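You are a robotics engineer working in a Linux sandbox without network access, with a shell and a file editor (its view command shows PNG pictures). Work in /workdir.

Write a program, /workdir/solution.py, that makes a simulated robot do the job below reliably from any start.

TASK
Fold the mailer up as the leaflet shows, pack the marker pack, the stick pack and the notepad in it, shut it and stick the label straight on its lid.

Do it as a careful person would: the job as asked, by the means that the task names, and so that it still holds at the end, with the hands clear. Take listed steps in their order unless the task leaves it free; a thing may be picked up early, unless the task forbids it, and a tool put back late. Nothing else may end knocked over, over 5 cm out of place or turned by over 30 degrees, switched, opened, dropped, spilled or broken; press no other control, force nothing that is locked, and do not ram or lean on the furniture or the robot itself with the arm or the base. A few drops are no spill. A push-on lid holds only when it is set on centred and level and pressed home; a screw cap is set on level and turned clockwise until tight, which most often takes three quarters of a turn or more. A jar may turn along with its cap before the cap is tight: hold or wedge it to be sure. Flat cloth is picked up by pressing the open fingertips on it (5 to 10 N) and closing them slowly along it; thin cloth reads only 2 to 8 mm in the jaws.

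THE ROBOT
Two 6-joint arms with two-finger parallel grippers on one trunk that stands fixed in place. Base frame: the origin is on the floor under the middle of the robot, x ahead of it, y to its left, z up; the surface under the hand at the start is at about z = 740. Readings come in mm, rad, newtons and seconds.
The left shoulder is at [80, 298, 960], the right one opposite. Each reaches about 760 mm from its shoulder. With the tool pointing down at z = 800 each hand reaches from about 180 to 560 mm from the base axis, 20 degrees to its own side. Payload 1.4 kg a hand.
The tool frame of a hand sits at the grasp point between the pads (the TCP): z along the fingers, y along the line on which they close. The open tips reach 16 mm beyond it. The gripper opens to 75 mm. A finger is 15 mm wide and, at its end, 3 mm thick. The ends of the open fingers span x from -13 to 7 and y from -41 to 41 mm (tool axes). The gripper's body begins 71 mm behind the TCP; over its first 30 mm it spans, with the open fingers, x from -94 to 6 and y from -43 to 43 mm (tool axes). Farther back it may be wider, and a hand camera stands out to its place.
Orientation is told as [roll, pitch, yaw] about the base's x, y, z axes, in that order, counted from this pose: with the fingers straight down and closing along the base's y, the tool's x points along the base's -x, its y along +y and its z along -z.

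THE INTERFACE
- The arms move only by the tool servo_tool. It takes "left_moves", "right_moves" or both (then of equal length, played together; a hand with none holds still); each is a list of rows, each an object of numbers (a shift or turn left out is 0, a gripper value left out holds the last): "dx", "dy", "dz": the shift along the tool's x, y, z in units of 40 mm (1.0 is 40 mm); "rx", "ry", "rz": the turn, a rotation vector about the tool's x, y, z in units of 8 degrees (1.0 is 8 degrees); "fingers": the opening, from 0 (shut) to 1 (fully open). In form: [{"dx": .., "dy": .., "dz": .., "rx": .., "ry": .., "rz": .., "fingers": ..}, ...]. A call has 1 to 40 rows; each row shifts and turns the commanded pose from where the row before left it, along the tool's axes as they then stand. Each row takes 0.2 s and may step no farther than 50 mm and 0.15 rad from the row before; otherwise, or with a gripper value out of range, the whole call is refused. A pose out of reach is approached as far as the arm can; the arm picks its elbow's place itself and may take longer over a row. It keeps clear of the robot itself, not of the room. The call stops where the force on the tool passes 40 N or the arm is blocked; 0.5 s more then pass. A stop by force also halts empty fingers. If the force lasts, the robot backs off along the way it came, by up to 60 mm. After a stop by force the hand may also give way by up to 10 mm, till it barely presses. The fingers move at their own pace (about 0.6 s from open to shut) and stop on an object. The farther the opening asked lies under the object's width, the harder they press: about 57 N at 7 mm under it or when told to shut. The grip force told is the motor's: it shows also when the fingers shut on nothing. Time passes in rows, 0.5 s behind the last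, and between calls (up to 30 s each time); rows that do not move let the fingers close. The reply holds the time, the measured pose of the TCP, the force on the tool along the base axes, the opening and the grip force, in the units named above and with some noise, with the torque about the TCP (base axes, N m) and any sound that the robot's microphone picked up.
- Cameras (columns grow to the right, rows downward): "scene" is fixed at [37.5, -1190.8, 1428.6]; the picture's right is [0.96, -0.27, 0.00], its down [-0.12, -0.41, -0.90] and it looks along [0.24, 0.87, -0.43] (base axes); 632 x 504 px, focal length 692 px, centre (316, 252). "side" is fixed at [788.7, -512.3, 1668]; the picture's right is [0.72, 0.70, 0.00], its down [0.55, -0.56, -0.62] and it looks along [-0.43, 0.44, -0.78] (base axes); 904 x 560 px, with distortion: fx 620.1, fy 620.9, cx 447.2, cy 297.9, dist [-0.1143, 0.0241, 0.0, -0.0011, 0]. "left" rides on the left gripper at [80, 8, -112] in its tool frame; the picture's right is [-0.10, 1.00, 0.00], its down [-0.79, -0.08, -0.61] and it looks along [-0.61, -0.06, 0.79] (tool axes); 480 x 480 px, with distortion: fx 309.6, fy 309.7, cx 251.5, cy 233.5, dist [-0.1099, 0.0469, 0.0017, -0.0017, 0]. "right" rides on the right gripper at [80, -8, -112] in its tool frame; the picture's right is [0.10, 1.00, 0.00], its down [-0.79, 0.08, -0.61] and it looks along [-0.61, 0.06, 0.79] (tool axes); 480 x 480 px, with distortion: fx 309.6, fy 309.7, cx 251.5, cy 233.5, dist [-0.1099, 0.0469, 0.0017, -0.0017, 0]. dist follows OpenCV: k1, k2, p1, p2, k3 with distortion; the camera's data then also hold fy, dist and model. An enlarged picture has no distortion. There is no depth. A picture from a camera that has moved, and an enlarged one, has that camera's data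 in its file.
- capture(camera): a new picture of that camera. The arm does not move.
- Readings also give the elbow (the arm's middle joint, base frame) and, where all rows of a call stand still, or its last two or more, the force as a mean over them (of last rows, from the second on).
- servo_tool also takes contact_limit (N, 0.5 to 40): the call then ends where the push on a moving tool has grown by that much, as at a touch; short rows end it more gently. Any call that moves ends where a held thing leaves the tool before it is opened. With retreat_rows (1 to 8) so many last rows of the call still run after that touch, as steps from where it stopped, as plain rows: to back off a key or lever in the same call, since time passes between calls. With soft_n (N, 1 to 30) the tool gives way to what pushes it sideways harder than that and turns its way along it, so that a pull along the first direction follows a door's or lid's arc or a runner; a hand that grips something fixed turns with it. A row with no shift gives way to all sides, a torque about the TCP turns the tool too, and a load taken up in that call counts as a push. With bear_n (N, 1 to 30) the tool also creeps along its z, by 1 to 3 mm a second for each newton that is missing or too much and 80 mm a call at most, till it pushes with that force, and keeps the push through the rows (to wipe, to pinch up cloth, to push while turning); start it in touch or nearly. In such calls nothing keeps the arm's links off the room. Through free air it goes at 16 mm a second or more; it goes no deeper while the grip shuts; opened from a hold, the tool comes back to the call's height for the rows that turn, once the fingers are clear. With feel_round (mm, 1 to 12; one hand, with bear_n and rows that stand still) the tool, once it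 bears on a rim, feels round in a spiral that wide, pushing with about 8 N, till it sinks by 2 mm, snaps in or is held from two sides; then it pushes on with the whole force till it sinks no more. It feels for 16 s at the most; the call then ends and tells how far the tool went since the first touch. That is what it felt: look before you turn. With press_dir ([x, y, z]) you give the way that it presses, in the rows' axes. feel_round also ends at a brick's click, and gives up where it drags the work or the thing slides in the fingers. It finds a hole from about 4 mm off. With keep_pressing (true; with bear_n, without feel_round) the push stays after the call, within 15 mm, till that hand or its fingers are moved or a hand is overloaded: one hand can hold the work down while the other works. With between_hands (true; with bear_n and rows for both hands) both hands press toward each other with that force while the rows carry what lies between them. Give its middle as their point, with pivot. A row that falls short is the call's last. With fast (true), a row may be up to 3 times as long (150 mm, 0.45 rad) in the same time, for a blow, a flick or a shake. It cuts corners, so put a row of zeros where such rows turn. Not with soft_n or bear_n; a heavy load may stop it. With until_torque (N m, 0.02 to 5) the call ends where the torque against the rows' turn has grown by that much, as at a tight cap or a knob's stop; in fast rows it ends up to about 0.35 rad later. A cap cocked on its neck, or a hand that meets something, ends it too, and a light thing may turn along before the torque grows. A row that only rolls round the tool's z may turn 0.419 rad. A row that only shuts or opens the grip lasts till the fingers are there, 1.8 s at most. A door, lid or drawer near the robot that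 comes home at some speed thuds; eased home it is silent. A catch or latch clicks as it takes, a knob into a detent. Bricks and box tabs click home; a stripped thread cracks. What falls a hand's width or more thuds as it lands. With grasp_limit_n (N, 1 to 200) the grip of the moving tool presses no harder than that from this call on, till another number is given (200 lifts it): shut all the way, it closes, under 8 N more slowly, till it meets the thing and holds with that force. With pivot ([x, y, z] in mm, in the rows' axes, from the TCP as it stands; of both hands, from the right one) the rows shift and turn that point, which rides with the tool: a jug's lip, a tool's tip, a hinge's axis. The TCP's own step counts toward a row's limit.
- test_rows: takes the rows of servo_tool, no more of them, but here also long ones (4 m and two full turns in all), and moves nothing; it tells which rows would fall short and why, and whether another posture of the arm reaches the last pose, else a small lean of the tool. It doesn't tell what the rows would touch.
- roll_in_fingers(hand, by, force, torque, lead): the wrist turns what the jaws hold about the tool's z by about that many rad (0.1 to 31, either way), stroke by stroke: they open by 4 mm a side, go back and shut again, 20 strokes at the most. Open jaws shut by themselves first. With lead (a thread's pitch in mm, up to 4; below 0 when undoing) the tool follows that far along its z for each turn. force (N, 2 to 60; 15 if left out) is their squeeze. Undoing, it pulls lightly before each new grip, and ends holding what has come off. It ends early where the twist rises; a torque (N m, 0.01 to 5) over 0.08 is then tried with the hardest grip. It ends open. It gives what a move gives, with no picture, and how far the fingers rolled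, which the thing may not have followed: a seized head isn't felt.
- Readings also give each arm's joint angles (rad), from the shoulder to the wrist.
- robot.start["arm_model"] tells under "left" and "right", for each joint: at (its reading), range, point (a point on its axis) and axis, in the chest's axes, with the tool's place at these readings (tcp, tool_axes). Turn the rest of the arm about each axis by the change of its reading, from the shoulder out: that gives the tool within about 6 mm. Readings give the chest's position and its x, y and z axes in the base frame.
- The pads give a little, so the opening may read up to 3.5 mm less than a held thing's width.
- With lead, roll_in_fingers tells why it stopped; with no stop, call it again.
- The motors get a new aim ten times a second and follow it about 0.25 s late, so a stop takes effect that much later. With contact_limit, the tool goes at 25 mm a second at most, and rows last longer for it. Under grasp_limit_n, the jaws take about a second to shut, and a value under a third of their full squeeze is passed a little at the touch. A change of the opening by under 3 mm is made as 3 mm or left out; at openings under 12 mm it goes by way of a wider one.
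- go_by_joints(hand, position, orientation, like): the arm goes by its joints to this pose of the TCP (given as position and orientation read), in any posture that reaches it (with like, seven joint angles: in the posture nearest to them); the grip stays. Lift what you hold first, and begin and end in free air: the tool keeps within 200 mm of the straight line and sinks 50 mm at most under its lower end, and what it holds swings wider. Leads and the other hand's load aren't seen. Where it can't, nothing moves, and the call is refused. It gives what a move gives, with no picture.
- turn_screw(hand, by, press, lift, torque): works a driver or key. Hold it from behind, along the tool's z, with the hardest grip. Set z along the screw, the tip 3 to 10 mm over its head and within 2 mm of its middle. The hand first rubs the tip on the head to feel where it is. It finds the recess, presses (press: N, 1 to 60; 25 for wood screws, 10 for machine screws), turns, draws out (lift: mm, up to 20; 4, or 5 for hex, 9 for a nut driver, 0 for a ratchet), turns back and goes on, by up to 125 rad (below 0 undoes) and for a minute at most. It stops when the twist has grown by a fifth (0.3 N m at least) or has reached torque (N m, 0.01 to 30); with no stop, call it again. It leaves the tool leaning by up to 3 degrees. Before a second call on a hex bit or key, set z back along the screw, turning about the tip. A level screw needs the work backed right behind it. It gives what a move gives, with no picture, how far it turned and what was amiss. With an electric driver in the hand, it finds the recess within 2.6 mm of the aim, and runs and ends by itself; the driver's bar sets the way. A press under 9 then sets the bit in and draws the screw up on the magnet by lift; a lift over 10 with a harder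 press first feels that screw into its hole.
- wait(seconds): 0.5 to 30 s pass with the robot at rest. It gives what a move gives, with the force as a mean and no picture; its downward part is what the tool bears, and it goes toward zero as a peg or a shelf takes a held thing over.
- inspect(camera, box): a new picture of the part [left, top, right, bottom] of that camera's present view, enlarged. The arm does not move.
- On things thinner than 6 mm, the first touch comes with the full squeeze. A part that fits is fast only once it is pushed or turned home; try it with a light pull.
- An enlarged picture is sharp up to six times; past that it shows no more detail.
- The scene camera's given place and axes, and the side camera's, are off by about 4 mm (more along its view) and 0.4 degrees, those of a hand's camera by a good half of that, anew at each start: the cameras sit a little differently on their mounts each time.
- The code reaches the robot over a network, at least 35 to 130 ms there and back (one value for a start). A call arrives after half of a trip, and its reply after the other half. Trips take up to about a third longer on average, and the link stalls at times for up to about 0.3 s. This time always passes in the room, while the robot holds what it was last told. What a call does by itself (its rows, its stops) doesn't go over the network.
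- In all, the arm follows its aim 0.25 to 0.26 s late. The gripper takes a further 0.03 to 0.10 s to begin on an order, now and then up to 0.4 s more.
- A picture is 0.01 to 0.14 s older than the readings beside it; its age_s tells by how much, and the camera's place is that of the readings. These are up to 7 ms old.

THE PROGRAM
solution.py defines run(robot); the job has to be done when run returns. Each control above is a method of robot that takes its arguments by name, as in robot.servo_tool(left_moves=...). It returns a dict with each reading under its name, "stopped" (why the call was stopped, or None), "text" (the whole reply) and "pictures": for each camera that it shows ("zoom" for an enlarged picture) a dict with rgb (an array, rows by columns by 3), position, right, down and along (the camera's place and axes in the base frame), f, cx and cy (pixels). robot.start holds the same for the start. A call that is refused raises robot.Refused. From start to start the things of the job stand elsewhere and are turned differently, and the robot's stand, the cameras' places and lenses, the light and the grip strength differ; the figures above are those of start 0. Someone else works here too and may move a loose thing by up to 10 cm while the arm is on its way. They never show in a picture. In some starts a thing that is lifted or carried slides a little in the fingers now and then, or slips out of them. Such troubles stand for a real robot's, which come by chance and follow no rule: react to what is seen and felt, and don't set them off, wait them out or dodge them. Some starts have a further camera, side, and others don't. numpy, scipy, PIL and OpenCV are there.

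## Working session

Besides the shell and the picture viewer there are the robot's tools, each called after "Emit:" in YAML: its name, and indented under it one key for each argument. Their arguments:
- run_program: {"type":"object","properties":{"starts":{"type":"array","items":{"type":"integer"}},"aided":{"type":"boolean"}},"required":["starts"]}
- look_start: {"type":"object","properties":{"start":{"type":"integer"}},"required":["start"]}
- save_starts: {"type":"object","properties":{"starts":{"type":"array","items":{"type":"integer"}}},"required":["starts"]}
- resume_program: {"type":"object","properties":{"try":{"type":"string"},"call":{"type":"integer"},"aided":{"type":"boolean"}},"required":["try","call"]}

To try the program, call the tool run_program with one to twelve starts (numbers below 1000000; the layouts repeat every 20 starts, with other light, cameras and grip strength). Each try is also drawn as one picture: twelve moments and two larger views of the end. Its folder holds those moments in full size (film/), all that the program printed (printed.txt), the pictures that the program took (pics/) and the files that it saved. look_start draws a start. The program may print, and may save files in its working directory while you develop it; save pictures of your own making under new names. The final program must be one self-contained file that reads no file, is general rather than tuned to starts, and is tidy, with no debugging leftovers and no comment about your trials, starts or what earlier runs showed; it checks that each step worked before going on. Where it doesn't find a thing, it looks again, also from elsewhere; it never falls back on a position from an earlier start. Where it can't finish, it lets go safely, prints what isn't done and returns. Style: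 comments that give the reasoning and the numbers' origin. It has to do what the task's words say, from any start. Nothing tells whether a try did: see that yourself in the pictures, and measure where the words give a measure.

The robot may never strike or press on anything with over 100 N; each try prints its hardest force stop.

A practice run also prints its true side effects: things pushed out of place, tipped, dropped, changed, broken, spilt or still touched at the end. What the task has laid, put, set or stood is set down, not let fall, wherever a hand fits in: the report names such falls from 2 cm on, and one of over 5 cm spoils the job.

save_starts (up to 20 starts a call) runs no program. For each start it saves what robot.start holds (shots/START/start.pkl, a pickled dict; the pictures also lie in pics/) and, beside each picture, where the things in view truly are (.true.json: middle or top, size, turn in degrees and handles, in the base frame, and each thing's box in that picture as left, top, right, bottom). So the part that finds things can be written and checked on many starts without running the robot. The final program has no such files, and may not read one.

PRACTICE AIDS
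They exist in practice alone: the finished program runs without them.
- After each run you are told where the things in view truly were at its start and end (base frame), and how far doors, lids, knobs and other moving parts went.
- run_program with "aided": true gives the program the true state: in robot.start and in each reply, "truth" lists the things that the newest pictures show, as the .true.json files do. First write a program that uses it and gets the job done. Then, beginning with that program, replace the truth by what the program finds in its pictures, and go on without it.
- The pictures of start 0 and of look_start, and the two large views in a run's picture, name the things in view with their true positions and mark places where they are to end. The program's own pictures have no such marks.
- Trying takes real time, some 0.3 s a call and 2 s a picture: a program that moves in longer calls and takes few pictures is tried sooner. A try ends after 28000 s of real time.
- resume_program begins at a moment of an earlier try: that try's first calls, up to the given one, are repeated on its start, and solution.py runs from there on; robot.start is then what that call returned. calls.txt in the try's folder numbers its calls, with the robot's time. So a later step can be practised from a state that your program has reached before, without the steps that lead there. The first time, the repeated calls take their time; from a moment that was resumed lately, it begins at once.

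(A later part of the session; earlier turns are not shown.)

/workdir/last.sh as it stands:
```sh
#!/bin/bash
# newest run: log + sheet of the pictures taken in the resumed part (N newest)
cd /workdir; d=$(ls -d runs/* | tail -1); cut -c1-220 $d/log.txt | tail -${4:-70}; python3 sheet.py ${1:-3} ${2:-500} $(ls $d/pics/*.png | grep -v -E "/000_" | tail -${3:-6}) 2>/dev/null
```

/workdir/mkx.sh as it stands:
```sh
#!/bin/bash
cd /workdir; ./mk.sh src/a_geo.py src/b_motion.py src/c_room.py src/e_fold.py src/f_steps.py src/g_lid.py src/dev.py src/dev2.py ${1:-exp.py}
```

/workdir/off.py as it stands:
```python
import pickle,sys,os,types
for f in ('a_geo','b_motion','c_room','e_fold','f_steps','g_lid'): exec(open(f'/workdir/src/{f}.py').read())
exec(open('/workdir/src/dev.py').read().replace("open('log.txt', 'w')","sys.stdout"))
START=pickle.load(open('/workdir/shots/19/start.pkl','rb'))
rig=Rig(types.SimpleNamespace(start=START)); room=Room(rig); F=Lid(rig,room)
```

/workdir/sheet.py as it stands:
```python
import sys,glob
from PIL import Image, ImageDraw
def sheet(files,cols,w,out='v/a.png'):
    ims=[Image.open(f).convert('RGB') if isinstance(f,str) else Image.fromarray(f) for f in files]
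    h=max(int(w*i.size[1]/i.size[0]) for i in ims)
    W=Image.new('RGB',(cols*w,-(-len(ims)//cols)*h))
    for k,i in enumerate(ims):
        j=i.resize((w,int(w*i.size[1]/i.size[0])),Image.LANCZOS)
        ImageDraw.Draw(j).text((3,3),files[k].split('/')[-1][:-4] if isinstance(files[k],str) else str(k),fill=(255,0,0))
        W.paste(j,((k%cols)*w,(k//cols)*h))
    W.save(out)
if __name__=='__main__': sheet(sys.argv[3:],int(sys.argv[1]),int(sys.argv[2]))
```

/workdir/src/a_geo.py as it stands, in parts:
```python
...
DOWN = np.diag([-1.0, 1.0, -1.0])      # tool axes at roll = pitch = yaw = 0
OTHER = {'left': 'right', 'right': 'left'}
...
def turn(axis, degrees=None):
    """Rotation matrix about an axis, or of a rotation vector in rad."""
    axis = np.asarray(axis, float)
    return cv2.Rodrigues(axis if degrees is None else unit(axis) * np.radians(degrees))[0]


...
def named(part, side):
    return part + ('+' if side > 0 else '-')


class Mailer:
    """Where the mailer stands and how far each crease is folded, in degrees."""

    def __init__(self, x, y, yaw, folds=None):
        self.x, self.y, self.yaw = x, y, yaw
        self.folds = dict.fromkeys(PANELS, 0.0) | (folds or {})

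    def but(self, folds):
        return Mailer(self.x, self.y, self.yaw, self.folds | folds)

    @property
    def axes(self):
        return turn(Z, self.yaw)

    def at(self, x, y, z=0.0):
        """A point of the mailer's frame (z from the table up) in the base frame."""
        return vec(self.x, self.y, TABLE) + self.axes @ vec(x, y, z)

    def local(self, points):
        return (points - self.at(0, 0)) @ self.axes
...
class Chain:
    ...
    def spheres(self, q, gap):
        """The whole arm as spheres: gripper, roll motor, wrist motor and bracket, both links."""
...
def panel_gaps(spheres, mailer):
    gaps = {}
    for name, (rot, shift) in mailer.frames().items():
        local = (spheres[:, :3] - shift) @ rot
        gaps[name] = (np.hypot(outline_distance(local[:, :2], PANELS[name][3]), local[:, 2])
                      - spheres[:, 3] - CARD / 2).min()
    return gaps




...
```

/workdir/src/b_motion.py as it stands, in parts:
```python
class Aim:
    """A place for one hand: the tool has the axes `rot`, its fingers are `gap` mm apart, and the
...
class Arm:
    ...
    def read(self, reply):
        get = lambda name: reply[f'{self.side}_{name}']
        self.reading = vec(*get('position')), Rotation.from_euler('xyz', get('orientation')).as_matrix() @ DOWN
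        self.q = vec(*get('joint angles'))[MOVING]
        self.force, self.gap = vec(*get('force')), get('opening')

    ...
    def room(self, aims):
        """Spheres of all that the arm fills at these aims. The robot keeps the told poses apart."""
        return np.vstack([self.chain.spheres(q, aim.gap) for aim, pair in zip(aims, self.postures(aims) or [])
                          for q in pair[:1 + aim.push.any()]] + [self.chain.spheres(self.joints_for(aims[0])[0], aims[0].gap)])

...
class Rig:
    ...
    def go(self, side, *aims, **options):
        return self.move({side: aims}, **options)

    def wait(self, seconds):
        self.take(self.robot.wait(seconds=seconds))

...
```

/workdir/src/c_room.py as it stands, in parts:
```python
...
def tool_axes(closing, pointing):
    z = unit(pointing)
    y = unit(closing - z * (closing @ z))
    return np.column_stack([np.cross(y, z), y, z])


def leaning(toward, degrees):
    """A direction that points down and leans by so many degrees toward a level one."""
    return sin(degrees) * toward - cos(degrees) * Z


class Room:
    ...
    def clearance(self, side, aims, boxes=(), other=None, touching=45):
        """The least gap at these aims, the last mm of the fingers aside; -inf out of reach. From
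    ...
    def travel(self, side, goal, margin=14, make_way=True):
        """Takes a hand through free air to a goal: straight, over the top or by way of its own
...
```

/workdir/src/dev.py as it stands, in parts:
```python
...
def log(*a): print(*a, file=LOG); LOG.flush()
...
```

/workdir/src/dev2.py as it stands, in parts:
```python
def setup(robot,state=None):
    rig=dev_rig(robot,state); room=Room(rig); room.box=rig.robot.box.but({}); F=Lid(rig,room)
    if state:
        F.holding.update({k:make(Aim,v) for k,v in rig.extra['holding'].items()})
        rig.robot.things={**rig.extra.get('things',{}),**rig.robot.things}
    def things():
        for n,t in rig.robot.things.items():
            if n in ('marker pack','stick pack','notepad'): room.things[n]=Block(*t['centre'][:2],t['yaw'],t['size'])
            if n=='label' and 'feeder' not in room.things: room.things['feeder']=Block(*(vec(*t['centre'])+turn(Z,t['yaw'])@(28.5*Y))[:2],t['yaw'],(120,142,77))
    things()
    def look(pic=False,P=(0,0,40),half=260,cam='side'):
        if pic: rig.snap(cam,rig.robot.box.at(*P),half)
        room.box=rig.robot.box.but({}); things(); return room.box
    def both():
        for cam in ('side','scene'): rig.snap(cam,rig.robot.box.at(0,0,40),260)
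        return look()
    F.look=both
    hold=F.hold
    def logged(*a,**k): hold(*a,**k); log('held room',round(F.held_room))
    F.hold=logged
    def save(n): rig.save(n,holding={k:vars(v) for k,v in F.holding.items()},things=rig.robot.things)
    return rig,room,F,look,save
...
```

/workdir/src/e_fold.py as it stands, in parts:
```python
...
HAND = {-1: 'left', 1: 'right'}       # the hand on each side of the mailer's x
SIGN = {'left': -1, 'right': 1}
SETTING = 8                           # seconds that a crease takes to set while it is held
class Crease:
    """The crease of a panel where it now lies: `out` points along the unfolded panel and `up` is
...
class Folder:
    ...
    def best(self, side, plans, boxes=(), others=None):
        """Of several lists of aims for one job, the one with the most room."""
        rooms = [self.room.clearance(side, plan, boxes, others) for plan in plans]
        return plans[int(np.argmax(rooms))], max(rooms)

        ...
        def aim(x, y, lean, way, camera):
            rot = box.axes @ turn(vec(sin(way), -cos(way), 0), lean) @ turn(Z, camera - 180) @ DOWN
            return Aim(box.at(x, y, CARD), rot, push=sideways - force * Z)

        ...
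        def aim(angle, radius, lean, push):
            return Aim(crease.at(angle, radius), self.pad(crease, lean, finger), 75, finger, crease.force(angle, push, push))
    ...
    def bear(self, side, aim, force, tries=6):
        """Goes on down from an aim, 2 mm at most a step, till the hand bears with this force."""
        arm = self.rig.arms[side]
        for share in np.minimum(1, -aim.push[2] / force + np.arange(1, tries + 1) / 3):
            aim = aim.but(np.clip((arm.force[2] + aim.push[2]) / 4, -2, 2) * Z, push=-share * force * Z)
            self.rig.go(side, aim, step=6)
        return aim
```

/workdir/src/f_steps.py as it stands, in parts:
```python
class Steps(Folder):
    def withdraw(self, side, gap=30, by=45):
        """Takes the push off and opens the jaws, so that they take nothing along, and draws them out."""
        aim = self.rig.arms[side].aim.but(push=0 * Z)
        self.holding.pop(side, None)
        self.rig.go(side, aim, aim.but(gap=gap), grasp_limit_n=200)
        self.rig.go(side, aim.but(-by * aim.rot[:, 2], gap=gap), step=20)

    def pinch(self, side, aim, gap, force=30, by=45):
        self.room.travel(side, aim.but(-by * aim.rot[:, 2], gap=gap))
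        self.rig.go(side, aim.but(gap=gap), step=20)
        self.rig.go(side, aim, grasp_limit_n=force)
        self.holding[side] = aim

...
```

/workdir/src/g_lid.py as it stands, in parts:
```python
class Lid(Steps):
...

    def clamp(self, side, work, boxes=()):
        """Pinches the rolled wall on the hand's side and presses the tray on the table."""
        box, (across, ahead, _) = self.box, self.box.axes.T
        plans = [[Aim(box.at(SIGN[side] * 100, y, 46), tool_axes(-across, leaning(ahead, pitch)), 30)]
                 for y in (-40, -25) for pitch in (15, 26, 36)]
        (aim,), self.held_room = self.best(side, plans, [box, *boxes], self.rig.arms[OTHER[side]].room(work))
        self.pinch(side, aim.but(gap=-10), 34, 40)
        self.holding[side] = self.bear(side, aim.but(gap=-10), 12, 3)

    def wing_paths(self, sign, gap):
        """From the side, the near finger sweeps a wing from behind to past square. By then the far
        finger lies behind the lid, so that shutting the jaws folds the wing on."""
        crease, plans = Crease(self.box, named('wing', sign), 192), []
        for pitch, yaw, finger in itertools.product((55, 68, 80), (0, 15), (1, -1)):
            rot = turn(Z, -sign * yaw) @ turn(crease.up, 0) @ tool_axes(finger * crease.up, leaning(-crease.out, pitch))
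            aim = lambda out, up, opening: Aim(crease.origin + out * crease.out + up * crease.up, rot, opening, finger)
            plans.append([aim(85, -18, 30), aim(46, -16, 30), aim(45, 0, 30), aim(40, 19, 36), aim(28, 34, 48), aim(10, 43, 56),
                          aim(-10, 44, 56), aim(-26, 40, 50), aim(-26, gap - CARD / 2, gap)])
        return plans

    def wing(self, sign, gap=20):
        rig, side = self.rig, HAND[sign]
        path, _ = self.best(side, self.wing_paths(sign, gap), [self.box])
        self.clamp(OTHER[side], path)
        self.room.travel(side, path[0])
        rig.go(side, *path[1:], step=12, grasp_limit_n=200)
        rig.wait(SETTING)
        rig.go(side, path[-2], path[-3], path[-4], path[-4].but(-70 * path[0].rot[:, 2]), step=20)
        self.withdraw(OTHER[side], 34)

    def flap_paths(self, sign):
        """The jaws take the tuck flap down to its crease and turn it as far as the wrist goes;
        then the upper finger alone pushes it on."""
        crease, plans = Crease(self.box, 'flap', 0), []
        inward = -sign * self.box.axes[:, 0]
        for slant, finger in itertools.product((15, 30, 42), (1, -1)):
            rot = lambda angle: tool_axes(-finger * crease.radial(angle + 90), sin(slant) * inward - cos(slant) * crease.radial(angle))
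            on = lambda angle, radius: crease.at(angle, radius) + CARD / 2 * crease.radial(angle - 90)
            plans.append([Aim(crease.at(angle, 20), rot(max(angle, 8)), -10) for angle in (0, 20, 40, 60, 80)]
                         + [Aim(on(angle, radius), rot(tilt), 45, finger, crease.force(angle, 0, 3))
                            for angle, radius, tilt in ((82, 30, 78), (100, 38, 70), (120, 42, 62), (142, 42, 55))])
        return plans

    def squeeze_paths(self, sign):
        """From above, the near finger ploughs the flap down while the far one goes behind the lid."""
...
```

Emit:
resume_program:
  try: "059_start19"
  call: 246
  aided: true

```text
start 19: the program ran to its end; ended at 525 s after 30 calls; force stops 0; side effects: none; picture: runs/060_start19/film.png
truly, at the start (base frame, mm): mailer middle [441.0, 41.0, 741.0], turned -94.0 degrees; marker pack middle [404.0, 420.0, 750.0], turned 45.0 degrees; mailer inside top [445.0, 41.0, 743.0], turned -94.0 degrees; stick pack middle [544.0, 448.0, 750.0], turned 0.0 degrees; notepad middle [583.0, 337.0, 749.0], turned 23.0 degrees; label middle [503.0, -336.0, 815.0], turned -74.0 degrees; mailer right front ear middle [337.0, -81.0, 741.0], turned to -0.0 degrees (shut 90.0, open 0.0); mailer front wall middle [345.0, 48.0, 741.0], turned to 0.0 degrees (shut 90.0, open 0.0); mailer right outer wall middle [432.0, -95.0, 741.0], turned to 0.0 degrees (shut 90.0, open 0.0); mailer right wall top middle [429.0, -131.0, 741.0], turned to 0.0 degrees (shut 90.0, open 0.0); mailer right inner wall middle [427.0, -166.0, 741.0], turned to 0.0 degrees (shut 90.0, open 0.0); mailer left front ear middle [355.0, 176.0, 741.0], turned to -0.0 degrees (shut 90.0, open 0.0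); mailer right back ear middle [527.0, -94.0, 741.0], turned to 0.0 degrees (shut 90.0, open 0.0); mailer back wall middle [538.0, 34.0, 741.0], turned to -0.0 degrees (shut 90.0, open 0.0); mailer left outer wall middle [451.0, 177.0, 741.0], turned to 0.0 degrees (shut 90.0, open 0.0); mailer left wall top middle [453.0, 212.0, 741.0], turned to 0.0 degrees (shut 90.0, open 0.0)
truly, at the end (base frame, mm): mailer middle [390.0, 47.0, 741.0], turned -80.0 degrees; marker pack middle [414.0, 58.0, 753.0], turned -83.0 degrees; mailer inside top [394.0, 48.0, 743.0], turned -80.0 degrees; stick pack middle [363.0, 51.0, 753.0], turned -83.0 degrees; notepad middle [386.0, 55.0, 773.0], turned -84.0 degrees; label middle [503.0, -336.0, 815.0], turned -74.0 degrees; mailer left lid wing middle [436.0, 174.0, 870.0], turned to 0.8 degrees (shut 90.0, open 0.0); mailer left wall top middle [372.0, 146.0, 807.0], turned to 87.1 degrees (shut 90.0, open 0.0); mailer left front ear middle [337.0, 139.0, 773.0], turned to 89.6 degrees (shut 90.0, open 0.0); mailer left outer wall middle [372.0, 149.0, 774.0], turned to 89.6 degrees (shut 90.0, open 0.0); mailer left inner wall middle [373.0, 142.0, 775.0], turned to 92.3 degrees (shut 90.0, open 0.0); mailer left back ear middle [408.0, 152.0, 773.0], turned to 89.6 degrees (shut 90.0, open 0.0); label feeder middle [542.0, -325.0, 777.0], turned -74.0 degrees; mailer tuck flap middle [461.0, 60.0, 960.0], turned to -0.8 degrees (shut 90.0, open 0.0); mailer lid middle [457.0, 59.0, 869.0], turned to -1.2 degrees (shut 90.0, open 0.0); mailer right front ear middle [374.0, -58.0, 773.0], turned to 89.6 degrees (shut 90.0, open 0.0)
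truly, parts that move: mailer right front ear turns from 90 (shut) to 0 (open) degrees: -0 at the start, -0 to 92.3 on the way, 89.6 at the end; mailer front wall turns from 90 (shut) to 0 (open) degrees: 0 at the start, 0 to 89.3 on the way, 89.3 at the end; mailer right outer wall turns from 90 (shut) to 0 (open) degrees: 0 at the start, 0 to 90.5 on the way, 89.6 at the end; mailer right wall top turns from 90 (shut) to 0 (open) degrees: 0 at the start, 0 to 92 on the way, 91.2 at the end; mailer right inner wall turns from 90 (shut) to 0 (open) degrees: 0 at the start, 0 to 126.5 on the way, 88.1 at the end; mailer left front ear turns from 90 (shut) to 0 (open) degrees: -0 at the start, -0 to 90.3 on the way, 89.6 at the end; mailer right back ear turns from 90 (shut) to 0 (open) degrees: 0 at the start, 0 to 93.2 on the way, 89.6 at the end; mailer back wall turns from 90 (shut) to 0 (open) degrees: -0 at the start, -0 to 89.2 on the way, 88.9 at the end
```

```bash
cd /workdir && ./last.sh 2 600 2 70
```

```text
#247  l(-367,53,45) e(0,2,-3) F(1,-4,1) o66    > at=(379,51,-86,0) front=89 back=89 lid=-1 frontE+=90 backE+=90 outer+=90 top+=91 inner+=88 wing+=1 frontE-=90 backE-=90 outer-=90 top-=87 inner-=92 wing-=1
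#248  l(-365,50,6) e(2,-1,-2) F(0,0,2) o66    > 
#249  l(-365,52,4) e(1,2,-4) F(0,1,3) o39    > 
#251  l(-365,51,47) e(1,1,-1) F(0,1,-2) o39    > 
#252  l(2,31,90) e(2,1,-1) F(-2,-3,0) o39    > 
#253  l(-1,23,15) e(0,-2,0) F(0,0,6) o39    > at=(385,49,-83,0) lid=-3
#254  l(-1,22,16) e(0,-2,1) F(0,0,1) o47    > 
#255  l(-1,5,92) e(1,-2,-2) F(0,1,-2) o47    > lid=-2
#256  l(-378,206,47) e(-2,-1,-2) F(1,-5,0) o69    > 
#257  l(-377,204,6) e(0,-2,-3) F(0,0,1) o69    > 
#258  l(-378,207,5) e(-1,1,-4) F(0,1,1) o42    > 
#260  l(-378,205,46) e(-1,-2,-3) F(0,2,-3) o42    > 
#261  l(-4,-30,87) e(-1,-1,-1) F(-3,-2,1) o42    > 
#262  l(-3,-30,14) e(1,0,0) F(1,0,2) o42    > at=(386,49,-83,0)
#263  l(-1,-27,13) e(2,1,-1) F(0,-1,2) o49    > at=(384,49,-83,0)
#264  l(-31,-24,88) e(2,-1,0) F(0,0,-2) o49    > at=(388,48,-81,0) lid=-1
#265  l(-256,244,45) e(-2,6,-1) F(-1,-5,0) o75    > 
#266  l(-256,237,4) e(-1,0,-2) F(0,0,3) o75    > 
#267  l(-257,238,4) e(-2,0,-2) F(-1,-2,2) o50    > 
#269  l(-258,237,42) e(-3,-1,-4) F(0,0,-3) o50    > 
#270  l(-2,-6,104) e(3,1,-1) F(-3,-3,0) o50    > 
#271  l(0,-4,30) e(4,3,0) F(0,0,3) o50   the left forearm leant on something, up to 17 N > back=88 lid=-8
#272  l(-1,-3,30) e(4,3,0) F(0,-1,1) o57    > at=(388,48,-81,1) lid=-7
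#273  l(-32,-5,104) e(1,0,-1) F(1,0,-2) o57    > at=(390,47,-80,0) back=89 lid=-1 flap=-1
#274  l(-298,-45,168) e(-2,4,-2) F(-1,-2,-1) o57    > 
#275 snap > 
#276 snap > 
marker pack (-7,26,13) -3 0
stick pack (-9,-26,13) -3 0
notepad (-9,-3,33) -4 2
=== saved i at call 276: [390,47,-80] front=89 back=89 lid=-1 frontE+=90 backE+=90 outer+=90 top+=91 inner+=88 frontE-=90 backE-=90 outer-=90 top-=87 inner-=92
```

```bash
cd /workdir && cat > t1.py <<'E'
from off import *
TRAY={'front':89,'back':89,**{k+m:90 for k in ('front ear','back ear','outer','top','inner') for m in '+-'}}
for pos in ((379,51),(400,-20),(365,140)):
  print(pos)
  for lid in (0,-15):
    box=Mailer(*pos,-90,TRAY|{'lid':lid}); room.box=box
    for y,z,lean in ((30,15,12),(30,15,18),(-23,12,-4),(-23,12,0),(2,30,0),(2,30,10)):
        out=''
        for yaw in (0,180):
            out+=' |'
            for pitch in (-35,-20,0,20,35):
                a=Aim(box.at(0,y,z),box.axes@turn(X,lean)@turn(Z,yaw)@turn(Y,pitch)@DOWN,48)
                c=room.clearance('left',[a,a.but(75*Z)],[box],touching=75); out+=' %4.0f'%c
        print('  lid',lid,'y',y,'lean',lean,out)
E
python3 t1.py
```

```text
(379, 51)
  lid 0 y 30 lean 12  |   -6   -3   -3  -14 -inf | -inf -inf -inf  -16  -24
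  lid 0 y 30 lean 18  |    7   10    9  -14 -inf | -inf -inf -inf  -14  -15
  lid 0 y -23 lean -4  |   -6   -5   -1  -14 -inf | -inf -inf -inf -inf  -16
  lid 0 y -23 lean 0  |    0    8    9  -14 -inf | -inf -inf -inf -inf  -15
  lid 0 y 2 lean 0  |  -18  -16  -13 -inf -inf | -inf -inf -inf -inf  -25
  lid 0 y 2 lean 10  |   16   19   21  -10 -inf | -inf -inf -inf -inf  -12
  lid -15 y 30 lean 12  |    4    8    9  -14 -inf | -inf -inf -inf  -14  -16
  lid -15 y 30 lean 18  |   12   17    9  -14 -inf | -inf -inf -inf  -14  -15
  lid -15 y -23 lean -4  |    5   12   13  -14 -inf | -inf -inf -inf -inf  -16
  lid -15 y -23 lean 0  |    0    8    9  -14 -inf | -inf -inf -inf -inf  -15
  lid -15 y 2 lean 0  |   19   22   23 -inf -inf | -inf -inf -inf -inf  -12
  lid -15 y 2 lean 10  |   17   23   24  -10 -inf | -inf -inf -inf -inf  -12
(400, -20)
  lid 0 y 30 lean 12  |   -2    0    0 -inf -inf | -inf -inf -inf -inf -inf
  lid 0 y 30 lean 18  |    7   10    9 -inf -inf | -inf -inf -inf -inf -inf
  lid 0 y -23 lean -4  |   -1   -1    2 -inf -inf | -inf -inf -inf -inf -inf
  lid 0 y -23 lean 0  |    0    8    9 -inf -inf | -inf -inf -inf -inf -inf
  lid 0 y 2 lean 0  |  -14  -13  -11 -inf -inf | -inf -inf -inf -inf -inf
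  lid 0 y 2 lean 10  |   17   23   23 -inf -inf | -inf -inf -inf -inf -inf
  lid -15 y 30 lean 12  |    4    8    9 -inf -inf | -inf -inf -inf -inf -inf
  lid -15 y 30 lean 18  |   12   17    9 -inf -inf | -inf -inf -inf -inf -inf
  lid -15 y -23 lean -4  |    5   12   13 -inf -inf | -inf -inf -inf -inf -inf
  lid -15 y -23 lean 0  |    0    8    9 -inf -inf | -inf -inf -inf -inf -inf
  lid -15 y 2 lean 0  |   19   22   23 -inf -inf | -inf -inf -inf -inf -inf
  lid -15 y 2 lean 10  |   17   23   24 -inf -inf | -inf -inf -inf -inf -inf
(365, 140)
  lid 0 y 30 lean 12  |  -13   -9   -8  -14  -16 | -inf -inf  -13  -21  -29
  lid 0 y 30 lean 18  |    7   10    9  -14  -15 | -inf -inf    7  -14  -15
  lid 0 y -23 lean -4  |  -12  -11   -6  -14  -16 | -inf -inf  -12  -14  -16
  lid 0 y -23 lean 0  |    0    3    7  -14  -15 | -inf -inf    1  -14  -15
  lid 0 y 2 lean 0  |  -24  -22  -19  -14  -12 | -inf -inf  -24  -27  -29
  lid 0 y 2 lean 10  |    9   13   15  -10  -12 | -inf -inf    9  -10  -12
  lid -15 y 30 lean 12  |    4    8    9  -14  -16 | -inf -inf    9  -14  -16
  lid -15 y 30 lean 18  |   12   17    9  -14  -15 | -inf -inf    9  -14  -15
  lid -15 y -23 lean -4  |    5   12   13  -14  -16 | -inf -inf   13  -14  -16
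  lid -15 y -23 lean 0  |    0    8    9  -14  -15 | -inf -inf    9  -14  -15
  lid -15 y 2 lean 0  |   14   18   18   -4  -12 | -inf -inf   13   -4  -12
  lid -15 y 2 lean 10  |   17   23   24  -10  -12 | -inf -inf   24  -10  -12
```

```bash
cd /workdir && cat >> src/g_lid.py <<'E'

    def flap(self, side):
        rig, sign = self.rig, SIGN[side]
        path, _ = self.best(side, self.flap_paths(sign), [self.box.but({'flap': 90})])
        self.clamp(OTHER[side], path + self.best(side, self.squeeze_paths(sign))[0])
        self.look()
        path, _ = self.best(side, self.flap_paths(sign), [self.box.but({'flap': 90})])
        self.pinch(side, path[0], 36, 12)
        del self.holding[side]
        rig.go(side, *path[1:5], step=12, degrees=5)
        rig.go(side, *path[5:], step=12, degrees=5, grasp_limit_n=200)
        rig.wait(SETTING)
        last = path[-3].but(push=0 * Z)
        rig.go(side, path[-2], last, last.but(25 * Z - 60 * last.rot[:, 2]), step=20)
        self.look()
        path, _ = self.best(side, self.squeeze_paths(sign), [self.box])
        self.room.travel(side, path[0])
        rig.go(side, *path[1:], step=12)
        return path
E
cat > exp.py <<'E'
def run(robot):
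    rig,room,F,look,save=setup(robot,'060_start19/state_i'); T=rig.robot.box; L,R='left','right'
    for n in ('marker pack','stick pack','notepad'): F.packed.add(n)
    look()
    path=F.flap(L); F.look()
    rig.go(L,path[-1].but(gap=-10),grasp_limit_n=25); rig.wait(8); F.look(); save('j')
    rig.go(L,path[-2],grasp_limit_n=200); rig.go(L,path[0].but(20*Z)); F.look()
E
python3 - <<'E'
s=open('/workdir/src/dev2.py').read()
s=s.replace("    def things():\n","    F.packed=set()\n    def things():\n        for n in F.packed: room.things.pop(n,None)\n").replace("if n in ('marker pack','stick pack','notepad'):","if n in ('marker pack','stick pack','notepad') and n not in F.packed:")
s=s.replace("    hold=F.hold\n","    best=F.best\n    def best_(side,plans,*a,**k):\n        r=best(side,plans,*a,**k); log('best',[i for i,p in enumerate(plans) if p is r[0]],'room %.0f'%r[1]); return r\n    F.best=best_\n    hold=F.hold\n")
open('/workdir/src/dev2.py','w').write(s)
E
./mkx.sh
```

```text
built
```

Emit:
resume_program:
  try: "060_start19"
  call: 276
  aided: true

```text
start 19: the program ran to its end; ended at 568 s after 30 calls; force stops 0; side effects: wj mailer right side is still touched; wj mailer right inner is still touched; picture: runs/061_start19/film.png
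truly, at the start (base frame, mm): mailer middle [441.0, 41.0, 741.0], turned -94.0 degrees; marker pack middle [404.0, 420.0, 750.0], turned 45.0 degrees; mailer inside top [445.0, 41.0, 743.0], turned -94.0 degrees; stick pack middle [544.0, 448.0, 750.0], turned 0.0 degrees; notepad middle [583.0, 337.0, 749.0], turned 23.0 degrees; label middle [503.0, -336.0, 815.0], turned -74.0 degrees; mailer right front ear middle [337.0, -81.0, 741.0], turned to -0.0 degrees (shut 90.0, open 0.0); mailer front wall middle [345.0, 48.0, 741.0], turned to 0.0 degrees (shut 90.0, open 0.0); mailer right outer wall middle [432.0, -95.0, 741.0], turned to 0.0 degrees (shut 90.0, open 0.0); mailer right wall top middle [429.0, -131.0, 741.0], turned to 0.0 degrees (shut 90.0, open 0.0); mailer right inner wall middle [427.0, -166.0, 741.0], turned to 0.0 degrees (shut 90.0, open 0.0); mailer left front ear middle [355.0, 176.0, 741.0], turned to -0.0 degrees (shut 90.0, open 0.0); mailer right back ear middle [527.0, -94.0, 741.0], turned to 0.0 degrees (shut 90.0, open 0.0); mailer back wall middle [538.0, 34.0, 741.0], turned to -0.0 degrees (shut 90.0, open 0.0); mailer left outer wall middle [451.0, 177.0, 741.0], turned to 0.0 degrees (shut 90.0, open 0.0); mailer left wall top middle [453.0, 212.0, 741.0], turned to 0.0 degrees (shut 90.0, open 0.0)
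truly, at the end (base frame, mm): mailer middle [388.0, 45.0, 742.0], turned -79.0 degrees; marker pack middle [412.0, 58.0, 753.0], turned -83.0 degrees; mailer inside top [392.0, 46.0, 743.0], turned -79.0 degrees; stick pack middle [360.0, 49.0, 754.0], turned -82.0 degrees; notepad middle [383.0, 55.0, 773.0], turned -83.0 degrees; label middle [503.0, -336.0, 815.0], turned -74.0 degrees; mailer right front ear middle [372.0, -60.0, 773.0], turned to 90.0 degrees (shut 90.0, open 0.0); mailer right wall top middle [407.0, -52.0, 806.0], turned to 90.7 degrees (shut 90.0, open 0.0); mailer right inner wall middle [406.0, -49.0, 774.0], turned to 89.7 degrees (shut 90.0, open 0.0); mailer right outer wall middle [407.0, -56.0, 774.0], turned to 90.4 degrees (shut 90.0, open 0.0); mailer front wall middle [324.0, 33.0, 774.0], turned to 89.4 degrees (shut 90.0, open 0.0); mailer tuck flap middle [454.0, 58.0, 960.0], turned to 9.1 degrees (shut 90.0, open 0.0); mailer right lid wing middle [477.0, -56.0, 870.0], turned to 0.7 degrees (shut 90.0, open 0.0); mailer back wall middle [451.0, 58.0, 774.0], turned to 88.9 degrees (shut 90.0, open 0.0); mailer lid middle [454.0, 58.0, 869.0], turned to -1.4 degrees (shut 90.0, open 0.0); mailer left inner wall middle [369.0, 140.0, 775.0], turned to 92.3 degrees (shut 90.0, open 0.0)
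truly, parts that move: mailer right front ear turns from 90 (shut) to 0 (open) degrees: -0 at the start, -0 to 90 on the way, 90 at the end; mailer front wall turns from 90 (shut) to 0 (open) degrees: 0 at the start, 0 to 89.4 on the way, 89.4 at the end; mailer right outer wall turns from 90 (shut) to 0 (open) degrees: 0 at the start, 0 to 90.4 on the way, 90.4 at the end; mailer right wall top turns from 90 (shut) to 0 (open) degrees: 0 at the start, 0 to 91.3 on the way, 90.7 at the end; mailer right inner wall turns from 90 (shut) to 0 (open) degrees: 0 at the start, 0 to 90 on the way, 89.7 at the end; mailer left front ear turns from 90 (shut) to 0 (open) degrees: -0 at the start, -0 to -0 on the way, -0 at the end; mailer right back ear turns from 90 (shut) to 0 (open) degrees: 0 at the start, 0 to 90 on the way, 90 at the end; mailer back wall turns from 90 (shut) to 0 (open) degrees: -0 at the start, -0 to 89.2 on the way, 88.9 at the end
```

```bash
cd /workdir && ./last.sh 4 400 8 70
```

```text
best [0] room -7
best [5] room 182
best [0] room -31
#277  r(99,-50,88) e(-1,1,-2) F(1,-2,0) o33    > at=(390,47,-80,0) front=89 back=89 lid=-1 flap=-1 frontE+=90 backE+=90 outer+=90 top+=91 inner+=88 wing+=1 frontE-=90 backE-=90 outer-=90 top-=87 inner-=92 wing-=1
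#278  r(104,-42,44) e(4,-2,-2) F(-1,-2,1) o33    > 
#279  r(98,-43,43) e(1,0,-3) F(1,-3,3) o9    > at=(390,45,-78,0) inner+=90
#280  r(98,-43,43) e(1,0,-4) F(-1,1,1) o9    > top+=90
#281  r(98,-44,42) e(1,-1,-4) F(1,2,8) o9    > 
#282  r(98,-44,41) e(1,-1,-5) F(3,-5,11) o9    > 
#283 snap > 
#284 snap > 
best [0] room -7
#285  l(-13,64,253) e(-1,-2,-1) F(-4,-5,-2) o38    > 
#286  l(0,68,209) e(0,-3,-3) F(1,4,5) o38 HANDS12  the right forearm leant on something, up to 5 N > 
#287  l(5,69,209) e(5,-1,-2) F(4,4,6) o2   the right forearm leant on something, up to 4 N > flap=5
#288  l(6,64,212) e(4,13,17) F(-1,8,7) o3   left hand out of reach, approached as far as the arm can: row 4 (row 4: the arm would meet the other arm; shor | the right forearm leant on something, up to 19 N > at=(389,46,-
#289  l(4,71,214) e(4,29,54) F(-1,5,7) o8   left hand out of reach, approached as far as the arm can: row 1 (row 1: the arm would meet the other arm; shor | the right forearm leant on something, up to 20 N > at=(389,45,-
STOP: stopped in row 4 (left hand): the arm was blocked (hand on the other arm); the commanded pose is now the measured one
#292  r(98,-43,43) e(0,-3,-3) F(3,-3,1) o9    > at=(388,45,-79,0) lid=-3 flap=0
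#292  l(-4,114,245) e(11,134,11) F(-5,-2,1) o44    > 
#293 snap > 
#294 snap > 
best [7] room -12
#295  l(2,73,224) e(2,41,0) F(-5,-1,0) o49   left hand out of reach, approached as far as the arm can: row 1 (row 1: the arm would meet the other arm; shor | the right forearm leant on something, up to 8 N > at=(387,45,-
#296  l(2,72,224) e(2,7,70) F(1,5,5) o57   left hand out of reach, approached as far as the arm can: row 1 (row 1: the arm would meet the other arm; shor | the right forearm leant on something, up to 11 N > lid=-3
#297 snap > 
#298 snap > 
#299  l(3,71,224) e(3,6,70) F(0,5,2) o40   the right forearm leant on something, up to 6 N > lid=-2
#301 snap > at=(388,45,-79,0) lid=-5 flap=25
#302 snap > 
=== saved j at call 302: [388,45,-79] front=89 back=89 lid=-5 flap=25 frontE+=90 backE+=90 outer+=90 top+=91 inner+=90 frontE-=90 backE-=90 outer-=90 top-=87 inner-=92
#303  l(-1,65,228) e(-1,35,72) F(-2,9,5) o53   the right forearm leant on something, up to 21 N > lid=-2 flap=9
#304  l(12,29,305) e(12,-2,60) F(-4,-3,-4) o57   the right forearm leant on something, up to 8 N > lid=-1
#305 snap > 
#306 snap > 
```

View /workdir/v/a.png

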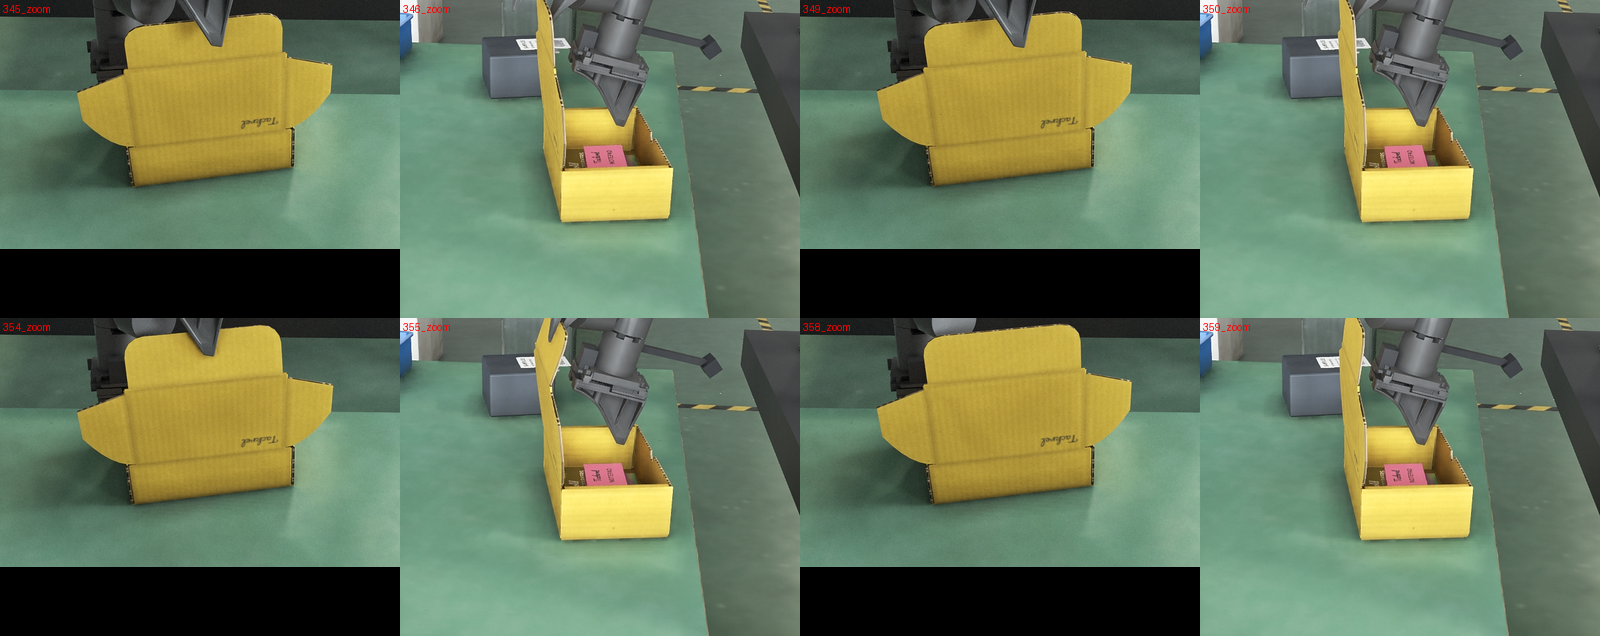

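```bash
cd /workdir && python3 - <<'E'
s=open('src/a_geo.py').read()
s=s.replace('''    def __init__(self, x, y, yaw, folds=None):
        self.x, self.y, self.yaw = x, y, yaw
''','''    worked = None       # a panel that the fingers are meant to touch

    def __init__(self, x, y, yaw, folds=None):
        self.x, self.y, self.yaw = x, y, yaw
''')
s=s.replace('''    @property
    def axes(self):''','''    def without(self, panel):
        box = self.but({})
        box.worked = panel
        return box

    @property
    def axes(self):''')
s=s.replace('''        local = (spheres[:, :3] - shift) @ rot
        gaps[name] = (''','''        if name == mailer.worked:
            continue
        local = (spheres[:, :3] - shift) @ rot
        gaps[name] = (''')
open('src/a_geo.py','w').write(s)
s=open('src/g_lid.py').read()
old=s[s.index('    def clamp('):s.index('    def wing_paths')]
s=s.replace(old,'''    def clamps(self, side):
        box, sign, (across, ahead, _) = self.box, SIGN[side], self.box.axes.T
        return [[Aim(box.at(sign * x, -64.5, 47), tool_axes(finger * ahead, leaning(-sign * across, pitch)), 26)]
                for x, pitch in ((62, 35), (48, 50), (28, 62)) for finger in (1, -1)]

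    def clamp(self, side, work, boxes=()):
        """Pinches the front wall, reaching in over the hand's own side, and presses the tray on the table."""
        (aim,), _ = self.best(side, self.clamps(side), [self.box.without('front'), *boxes], self.rig.arms[OTHER[side]].room(work))
        self.pinch(side, aim.but(gap=-10), 26, 40)
        self.holding[side] = self.bear(side, aim.but(gap=-10), 12, 3)

''')
s=s.replace("crease, plans = Crease(self.box, 'flap', 0), []","crease, plans = Crease(self.box, 'flap', 25 * sign), []").replace("self.box.but({'flap': 90})","self.box.without('flap')").replace(" @ turn(crease.up, 0)","")
open('src/g_lid.py','w').write(s)
E
cat > t1.py <<'E'
from off import *
TRAY={'front':89,'back':89,**{k+m:90 for k in ('front ear','back ear','outer','top','inner') for m in '+-'}}
f=lambda l:' '.join('%4.0f'%c for c in l)
for pos in ((390,47,-80),(379,51,-90),(400,-20,-90),(365,140,-90)):
  print(pos)
  box=Mailer(*pos,TRAY); room.box=box
  for side,sg in (('left',-1),('right',1)):
    o=OTHER[side]
    print(' ',side,'holder alone',f(room.clearance(o,p,[box.without('front')]) for p in F.clamps(o)))
    for nm,plans,b in (('flap',F.flap_paths(sg),box.without('flap')),('sq',F.squeeze_paths(sg),box.without('flap')),('wing',F.wing_paths(sg,20),box.but({'flap':100}).without(named('wing',sg)))):
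        r=[room.clearance(side,p,[b],touching=70 if nm=='sq' else 45) for p in plans]; i=int(np.argmax(r))
        print('   ',nm,f(r),'| hold',f(room.clearance(o,p,[],rig.arms[side].room(plans[i])) for p in F.clamps(o)) if r[i]>-np.inf else '')
E
python3 t1.py
```

```text
(390, 47, -80)
  left holder alone   -1   12   -9    7 -inf    5
    flap   39 -inf   27 -inf   24 -inf | hold  -11  -25   18   -9 -inf   -4
    sq -inf -inf -inf   23 -inf   21 -inf   21 -inf   14 -inf   14 | hold   24  -11   27   23 -inf   11
    wing    8   -5 -inf   -6   12   -5 -inf   -7 -inf -inf -inf    4 | hold   51   80   27   46 -inf   11
  right holder alone   12 -inf    7 -inf    5 -inf
    flap   40 -inf   27   48   13   43 | hold    2 -inf   18 -inf   11 -inf
    sq -inf -inf -inf -inf -inf   10   21    9   14    0   14   -5 | hold   15 -inf   46 -inf   11 -inf
    wing   -5    8   -6 -inf   -5   12   -7 -inf -inf -inf    4 -inf | hold   80 -inf   46 -inf   11 -inf
(379, 51, -90)
  left holder alone -inf   12 -inf    7 -inf    5
    flap   28   29   23   27   26   13 | hold -inf   -6 -inf    8 -inf   11
    sq -inf -inf -inf   23   10   21    9   21    0   14   -5   14 | hold -inf  -16 -inf   16 -inf   11
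    wing    8   -5 -inf   -6   12 -inf -inf   -7 -inf -inf -inf    4 | hold -inf   80 -inf   46 -inf   11
  right holder alone   12   -1    7   -9    5  -11
    flap -inf   39 -inf   34 -inf   38 | hold  -25  -11   -9   18   -5    3
    sq -inf -inf -inf -inf -inf -inf   21 -inf   14 -inf   14 -inf | hold   24   41   46   27   11    3
    wing   -5 -inf   -6 -inf   -5 -inf   -7 -inf    5 -inf    4 -inf | hold   80   51   46   27   11    3
(400, -20, -90)
  left holder alone   -1   12   -9    7 -inf    5
    flap   50 -inf   47 -inf   43   13 | hold  -11  -25   18   -9 -inf   -5
    sq -inf -inf -inf -inf -inf -inf -inf   21 -inf   14 -inf   14 | hold   41   21   27   46 -inf   11
    wing    8   -5 -inf   -6 -inf   -5 -inf   -7 -inf    5 -inf    4 | hold   51   80   27   46 -inf   11
  right holder alone   12 -inf    7 -inf    5 -inf
    flap   40   46   27   42   13   43 | hold  -25 -inf   -9 -inf   -5 -inf
    sq -inf -inf -inf -inf   21   10   21    9   14    0   14   -5 | hold   18 -inf   46 -inf   11 -inf
    wing   -5    8   -6 -inf   -5   12   -7 -inf -inf -inf    4 -inf | hold   80 -inf   46 -inf   11 -inf
(365, 140, -90)
  left holder alone -inf   12 -inf    7 -inf    5
    flap    9 -inf -inf   26 -inf   13 | hold -inf   32 -inf   46 -inf   11
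    sq   23   23   23   23   10   21    9   21    0   14   -5   14 | hold -inf    2 -inf   29 -inf   11
    wing -inf -inf   11   -6 -inf -inf   16   -7 -inf -inf -inf -inf | hold -inf   80 -inf   46 -inf   11
  right holder alone   12   -1    7   -9    5  -11
    flap -inf -inf -inf   32 -inf   36 | hold   26   41   42   27   11    3
    sq -inf -inf -inf -inf -inf -inf -inf -inf   14 -inf   14 -inf | hold   55   51   46   27   11    3
    wing   -5 -inf   -6 -inf   -5 -inf   -7 -inf    5 -inf    4 -inf | hold   80   51   46   27   11    3
```

```bash
cd /workdir && python3 - <<'E'
s=open('src/g_lid.py').read()
old=s[s.index('    def clamps('):s.index('    def wing_paths')]
s=s.replace(old,'''    def clamp(self, worker, plans, box):
        """The idle hand reaches in over its own side, pinches the front wall and presses the tray
        on the table, so that it leaves the most room for one of the other hand's plans."""
        side, (across, ahead, _) = OTHER[worker], self.box.axes.T
        holds = [[Aim(self.box.at(SIGN[side] * x, -64.5, 47), tool_axes(finger * ahead, leaning(-SIGN[side] * across, pitch)), 26)]
                 for x, pitch in ((62, 35), (46, 48), (28, 60)) for finger in (1, -1)]
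        found = []
        for plan in plans:
            own = self.room.clearance(worker, plan, [box])
            if own > -np.inf:
                hold, room = self.best(side, holds, [self.box.without('front')], self.rig.arms[worker].room(plan))
                found.append((min(own, room) + 0.1 * min(own, 30), hold[0].but(gap=-10)))
        aim = max(found, key=lambda pair: pair[0])[1]
        self.pinch(side, aim, 26, 40)
        self.holding[side] = self.bear(side, aim, 12, 3)

    def beside_holder(self, side, plans, box):
        return self.best(side, plans, [box], self.rig.arms[OTHER[side]].room([self.holding[OTHER[side]]]))[0]

''')
old=s[s.index('    def wing(self'):s.index('    def flap_paths')]
s=s.replace(old,'''    def wing(self, sign, gap=20):
        rig, side, name = self.rig, HAND[sign], named('wing', sign)
        self.clamp(side, self.wing_paths(sign, gap), self.box.without(name))
        self.look()
        path = self.beside_holder(side, self.wing_paths(sign, gap), self.box.without(name))
        self.room.travel(side, path[0])
        rig.go(side, *path[1:6], step=12, grasp_limit_n=200)
        rig.go(side, *path[6:8], step=12)
        rig.go(side, *path[8:], step=12)
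        rig.wait(SETTING)
        rig.go(side, path[-2], path[-3], path[-4], path[-4].but(-70 * path[0].rot[:, 2]), step=20)
        self.withdraw(OTHER[side], 26)

''')
old=s[s.index('    def flap(self'):]
s=s.replace(old,'''    def flap(self, side):
        rig, sign = self.rig, SIGN[side]
        self.clamp(side, self.flap_paths(sign), self.box.without('flap'))
        self.look()
        path = self.beside_holder(side, self.flap_paths(sign), self.box.without('flap'))
        self.pinch(side, path[0], 36, 12)
        del self.holding[side]
        rig.go(side, *path[1:5], step=12, degrees=5)
        rig.go(side, *path[5:7], step=12, degrees=5, grasp_limit_n=200)
        rig.go(side, *path[7:], step=12, degrees=5)
        self.look()
        rig.wait(SETTING)
        last = path[-3].but(push=0 * Z)
        rig.go(side, path[-2], last, last.but(25 * Z - 60 * last.rot[:, 2]), step=20)
        self.look()
        path = self.beside_holder(side, self.squeeze_paths(sign), self.box.without('flap'))
        self.room.travel(side, path[0])
        rig.go(side, *path[1:3], step=12)
        rig.go(side, *path[3:], step=12)
        return path
''')
open('src/g_lid.py','w').write(s)
s=open('src/dev2.py').read()
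s=s.replace("r=best(side,plans,*a,**k); log('best',[i for i,p in enumerate(plans) if p is r[0]],'room %.0f'%r[1]); return r","r=best(side,plans,*a,**k); len(plans[0])>1 and log('best',[i for i,p in enumerate(plans) if p is r[0]],'room %.0f'%r[1]); return r")
open('src/dev2.py','w').write(s)
E
./mkx.sh
```

```text
built
```

Emit:
resume_program:
  try: "060_start19"
  call: 276
  aided: true

```text
start 19: the program ran to its end; ended at 580 s after 33 calls; force stops 0; side effects: wj mailer front is still touched; wj mailer flap is still touched; picture: runs/062_start19/film.png
truly, at the start (base frame, mm): mailer middle [441.0, 41.0, 741.0], turned -94.0 degrees; marker pack middle [404.0, 420.0, 750.0], turned 45.0 degrees; mailer inside top [445.0, 41.0, 743.0], turned -94.0 degrees; stick pack middle [544.0, 448.0, 750.0], turned 0.0 degrees; notepad middle [583.0, 337.0, 749.0], turned 23.0 degrees; label middle [503.0, -336.0, 815.0], turned -74.0 degrees; mailer right front ear middle [337.0, -81.0, 741.0], turned to -0.0 degrees (shut 90.0, open 0.0); mailer front wall middle [345.0, 48.0, 741.0], turned to 0.0 degrees (shut 90.0, open 0.0); mailer right outer wall middle [432.0, -95.0, 741.0], turned to 0.0 degrees (shut 90.0, open 0.0); mailer right wall top middle [429.0, -131.0, 741.0], turned to 0.0 degrees (shut 90.0, open 0.0); mailer right inner wall middle [427.0, -166.0, 741.0], turned to 0.0 degrees (shut 90.0, open 0.0); mailer left front ear middle [355.0, 176.0, 741.0], turned to -0.0 degrees (shut 90.0, open 0.0); mailer right back ear middle [527.0, -94.0, 741.0], turned to 0.0 degrees (shut 90.0, open 0.0); mailer back wall middle [538.0, 34.0, 741.0], turned to -0.0 degrees (shut 90.0, open 0.0); mailer left outer wall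 middle [451.0, 177.0, 741.0], turned to 0.0 degrees (shut 90.0, open 0.0); mailer left wall top middle [453.0, 212.0, 741.0], turned to 0.0 degrees (shut 90.0, open 0.0)
truly, at the end (base frame, mm): mailer middle [395.0, 49.0, 742.0], turned -81.0 degrees; marker pack middle [419.0, 59.0, 753.0], turned -84.0 degrees; mailer inside top [399.0, 49.0, 743.0], turned -81.0 degrees; stick pack middle [368.0, 53.0, 753.0], turned -84.0 degrees; notepad middle [391.0, 57.0, 773.0], turned -85.0 degrees; label middle [503.0, -336.0, 815.0], turned -74.0 degrees; mailer right front ear middle [376.0, -56.0, 773.0], turned to 89.6 degrees (shut 90.0, open 0.0); mailer tuck flap middle [417.0, 52.0, 944.0], turned to 55.6 degrees (shut 90.0, open 0.0); mailer right wall top middle [411.0, -50.0, 806.0], turned to 91.1 degrees (shut 90.0, open 0.0); mailer right inner wall middle [411.0, -46.0, 774.0], turned to 88.2 degrees (shut 90.0, open 0.0); mailer right outer wall middle [412.0, -53.0, 774.0], turned to 89.6 degrees (shut 90.0, open 0.0); mailer front wall middle [332.0, 38.0, 774.0], turned to 89.2 degrees (shut 90.0, open 0.0); mailer lid middle [450.0, 58.0, 869.0], turned to 5.6 degrees (shut 90.0, open 0.0); mailer left lid wing middle [430.0, 172.0, 870.0], turned to 0.8 degrees (shut 90.0, open 0.0); mailer right lid wing middle [468.0, -57.0, 870.0], turned to 0.7 degrees (shut 90.0, open 0.0); mailer back wall middle [458.0, 59.0, 774.0], turned to 91.2 degrees (shut 90.0, open 0.0)
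truly, parts that move: mailer right front ear turns from 90 (shut) to 0 (open) degrees: -0 at the start, -0 to 89.6 on the way, 89.6 at the end; mailer front wall turns from 90 (shut) to 0 (open) degrees: 0 at the start, 0 to 89.5 on the way, 89.2 at the end; mailer right outer wall turns from 90 (shut) to 0 (open) degrees: 0 at the start, 0 to 89.6 on the way, 89.6 at the end; mailer right wall top turns from 90 (shut) to 0 (open) degrees: 0 at the start, 0 to 91.2 on the way, 91.1 at the end; mailer right inner wall turns from 90 (shut) to 0 (open) degrees: 0 at the start, 0 to 88.2 on the way, 88.2 at the end; mailer left front ear turns from 90 (shut) to 0 (open) degrees: -0 at the start, -0 to -0 on the way, -0 at the end; mailer right back ear turns from 90 (shut) to 0 (open) degrees: 0 at the start, 0 to 89.6 on the way, 89.6 at the end; mailer back wall turns from 90 (shut) to 0 (open) degrees: -0 at the start, -0 to 91.2 on the way, 91.2 at the end
```

```bash
cd /workdir && ./last.sh 4 400 10 70
```

```text
#277  r(89,-64,83) e(1,0,0) F(1,-3,0) o27    > at=(390,47,-80,0) front=89 back=89 lid=-1 flap=-1 frontE+=90 backE+=90 outer+=90 top+=91 inner+=88 wing+=1 frontE-=90 backE-=90 outer-=90 top-=87 inner-=92 wing-=1
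#278  r(66,-67,44) e(4,-3,-3) F(0,-1,1) o27    > 
#279  r(65,-70,42) e(4,-2,-5) F(0,-1,2) o3    > at=(392,48,-79,0)
#280  r(66,-70,42) e(4,-2,-5) F(-1,1,2) o3    > 
#281  r(66,-70,42) e(5,-2,-6) F(1,2,8) o3    > 
#282  r(67,-70,41) e(5,-2,-6) F(0,1,15) o3    > 
#283 snap > 
#284 snap > 
best [4] room 25
#285  l(-55,65,246) e(0,-1,1) F(0,1,0) o36    > 
#286  l(-27,69,208) e(-2,0,-4) F(-1,0,2) o36    > 
#287  l(-25,71,207) e(0,2,-4) F(-2,-1,1) o3    > lid=-2 flap=6
#288  l(-30,51,202) e(-3,2,7) F(-1,-1,5) o3    > at=(392,47,-80,0) lid=0 flap=79
#289  l(-27,36,204) e(-1,5,17) F(-2,-1,4) o46    > lid=6 flap=64
#290  l(-25,57,202) e(2,16,42) F(-2,-1,8) o46    > back=90 lid=-2 flap=63
#291 snap > 
#292 snap > 
#294  l(-68,-11,231) e(-2,0,2) F(1,3,-1) o45    > lid=10 flap=52
#295 snap > back=91
#296 snap > 
best [5] room 3
#297  l(-25,-13,208) e(0,0,-1) F(-2,-3,-1) o58    > 
#298  l(-26,3,142) e(-1,-2,-1) F(0,-1,2) o55    > 
#299  l(-26,15,144) e(-2,-19,-6) F(-4,-9,0) o44   the right forearm leant on something, up to 16 N > at=(395,49,-81,1) front=90 lid=6 flap=55
#300 snap > 
#301 snap > 
#302  l(-25,12,144) e(-1,-22,-6) F(1,3,0) o44   the right forearm leant on something, up to 14 N > at=(395,49,-81,0)
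#304 snap > 
#305 snap > 
=== saved j at call 305: [395,49,-81] front=90 back=91 lid=6 flap=55 frontE+=90 backE+=90 outer+=90 top+=91 inner+=88 frontE-=90 backE-=90 outer-=90 top-=87 inner-=92
#306  l(-24,2,142) e(0,1,-2) F(2,5,0) o54   the right forearm leant on something, up to 12 N > front=89 flap=56
#307  l(-23,-13,229) e(1,3,-1) F(0,1,-1) o57    > 
#308 snap > 
#309 snap > 
```

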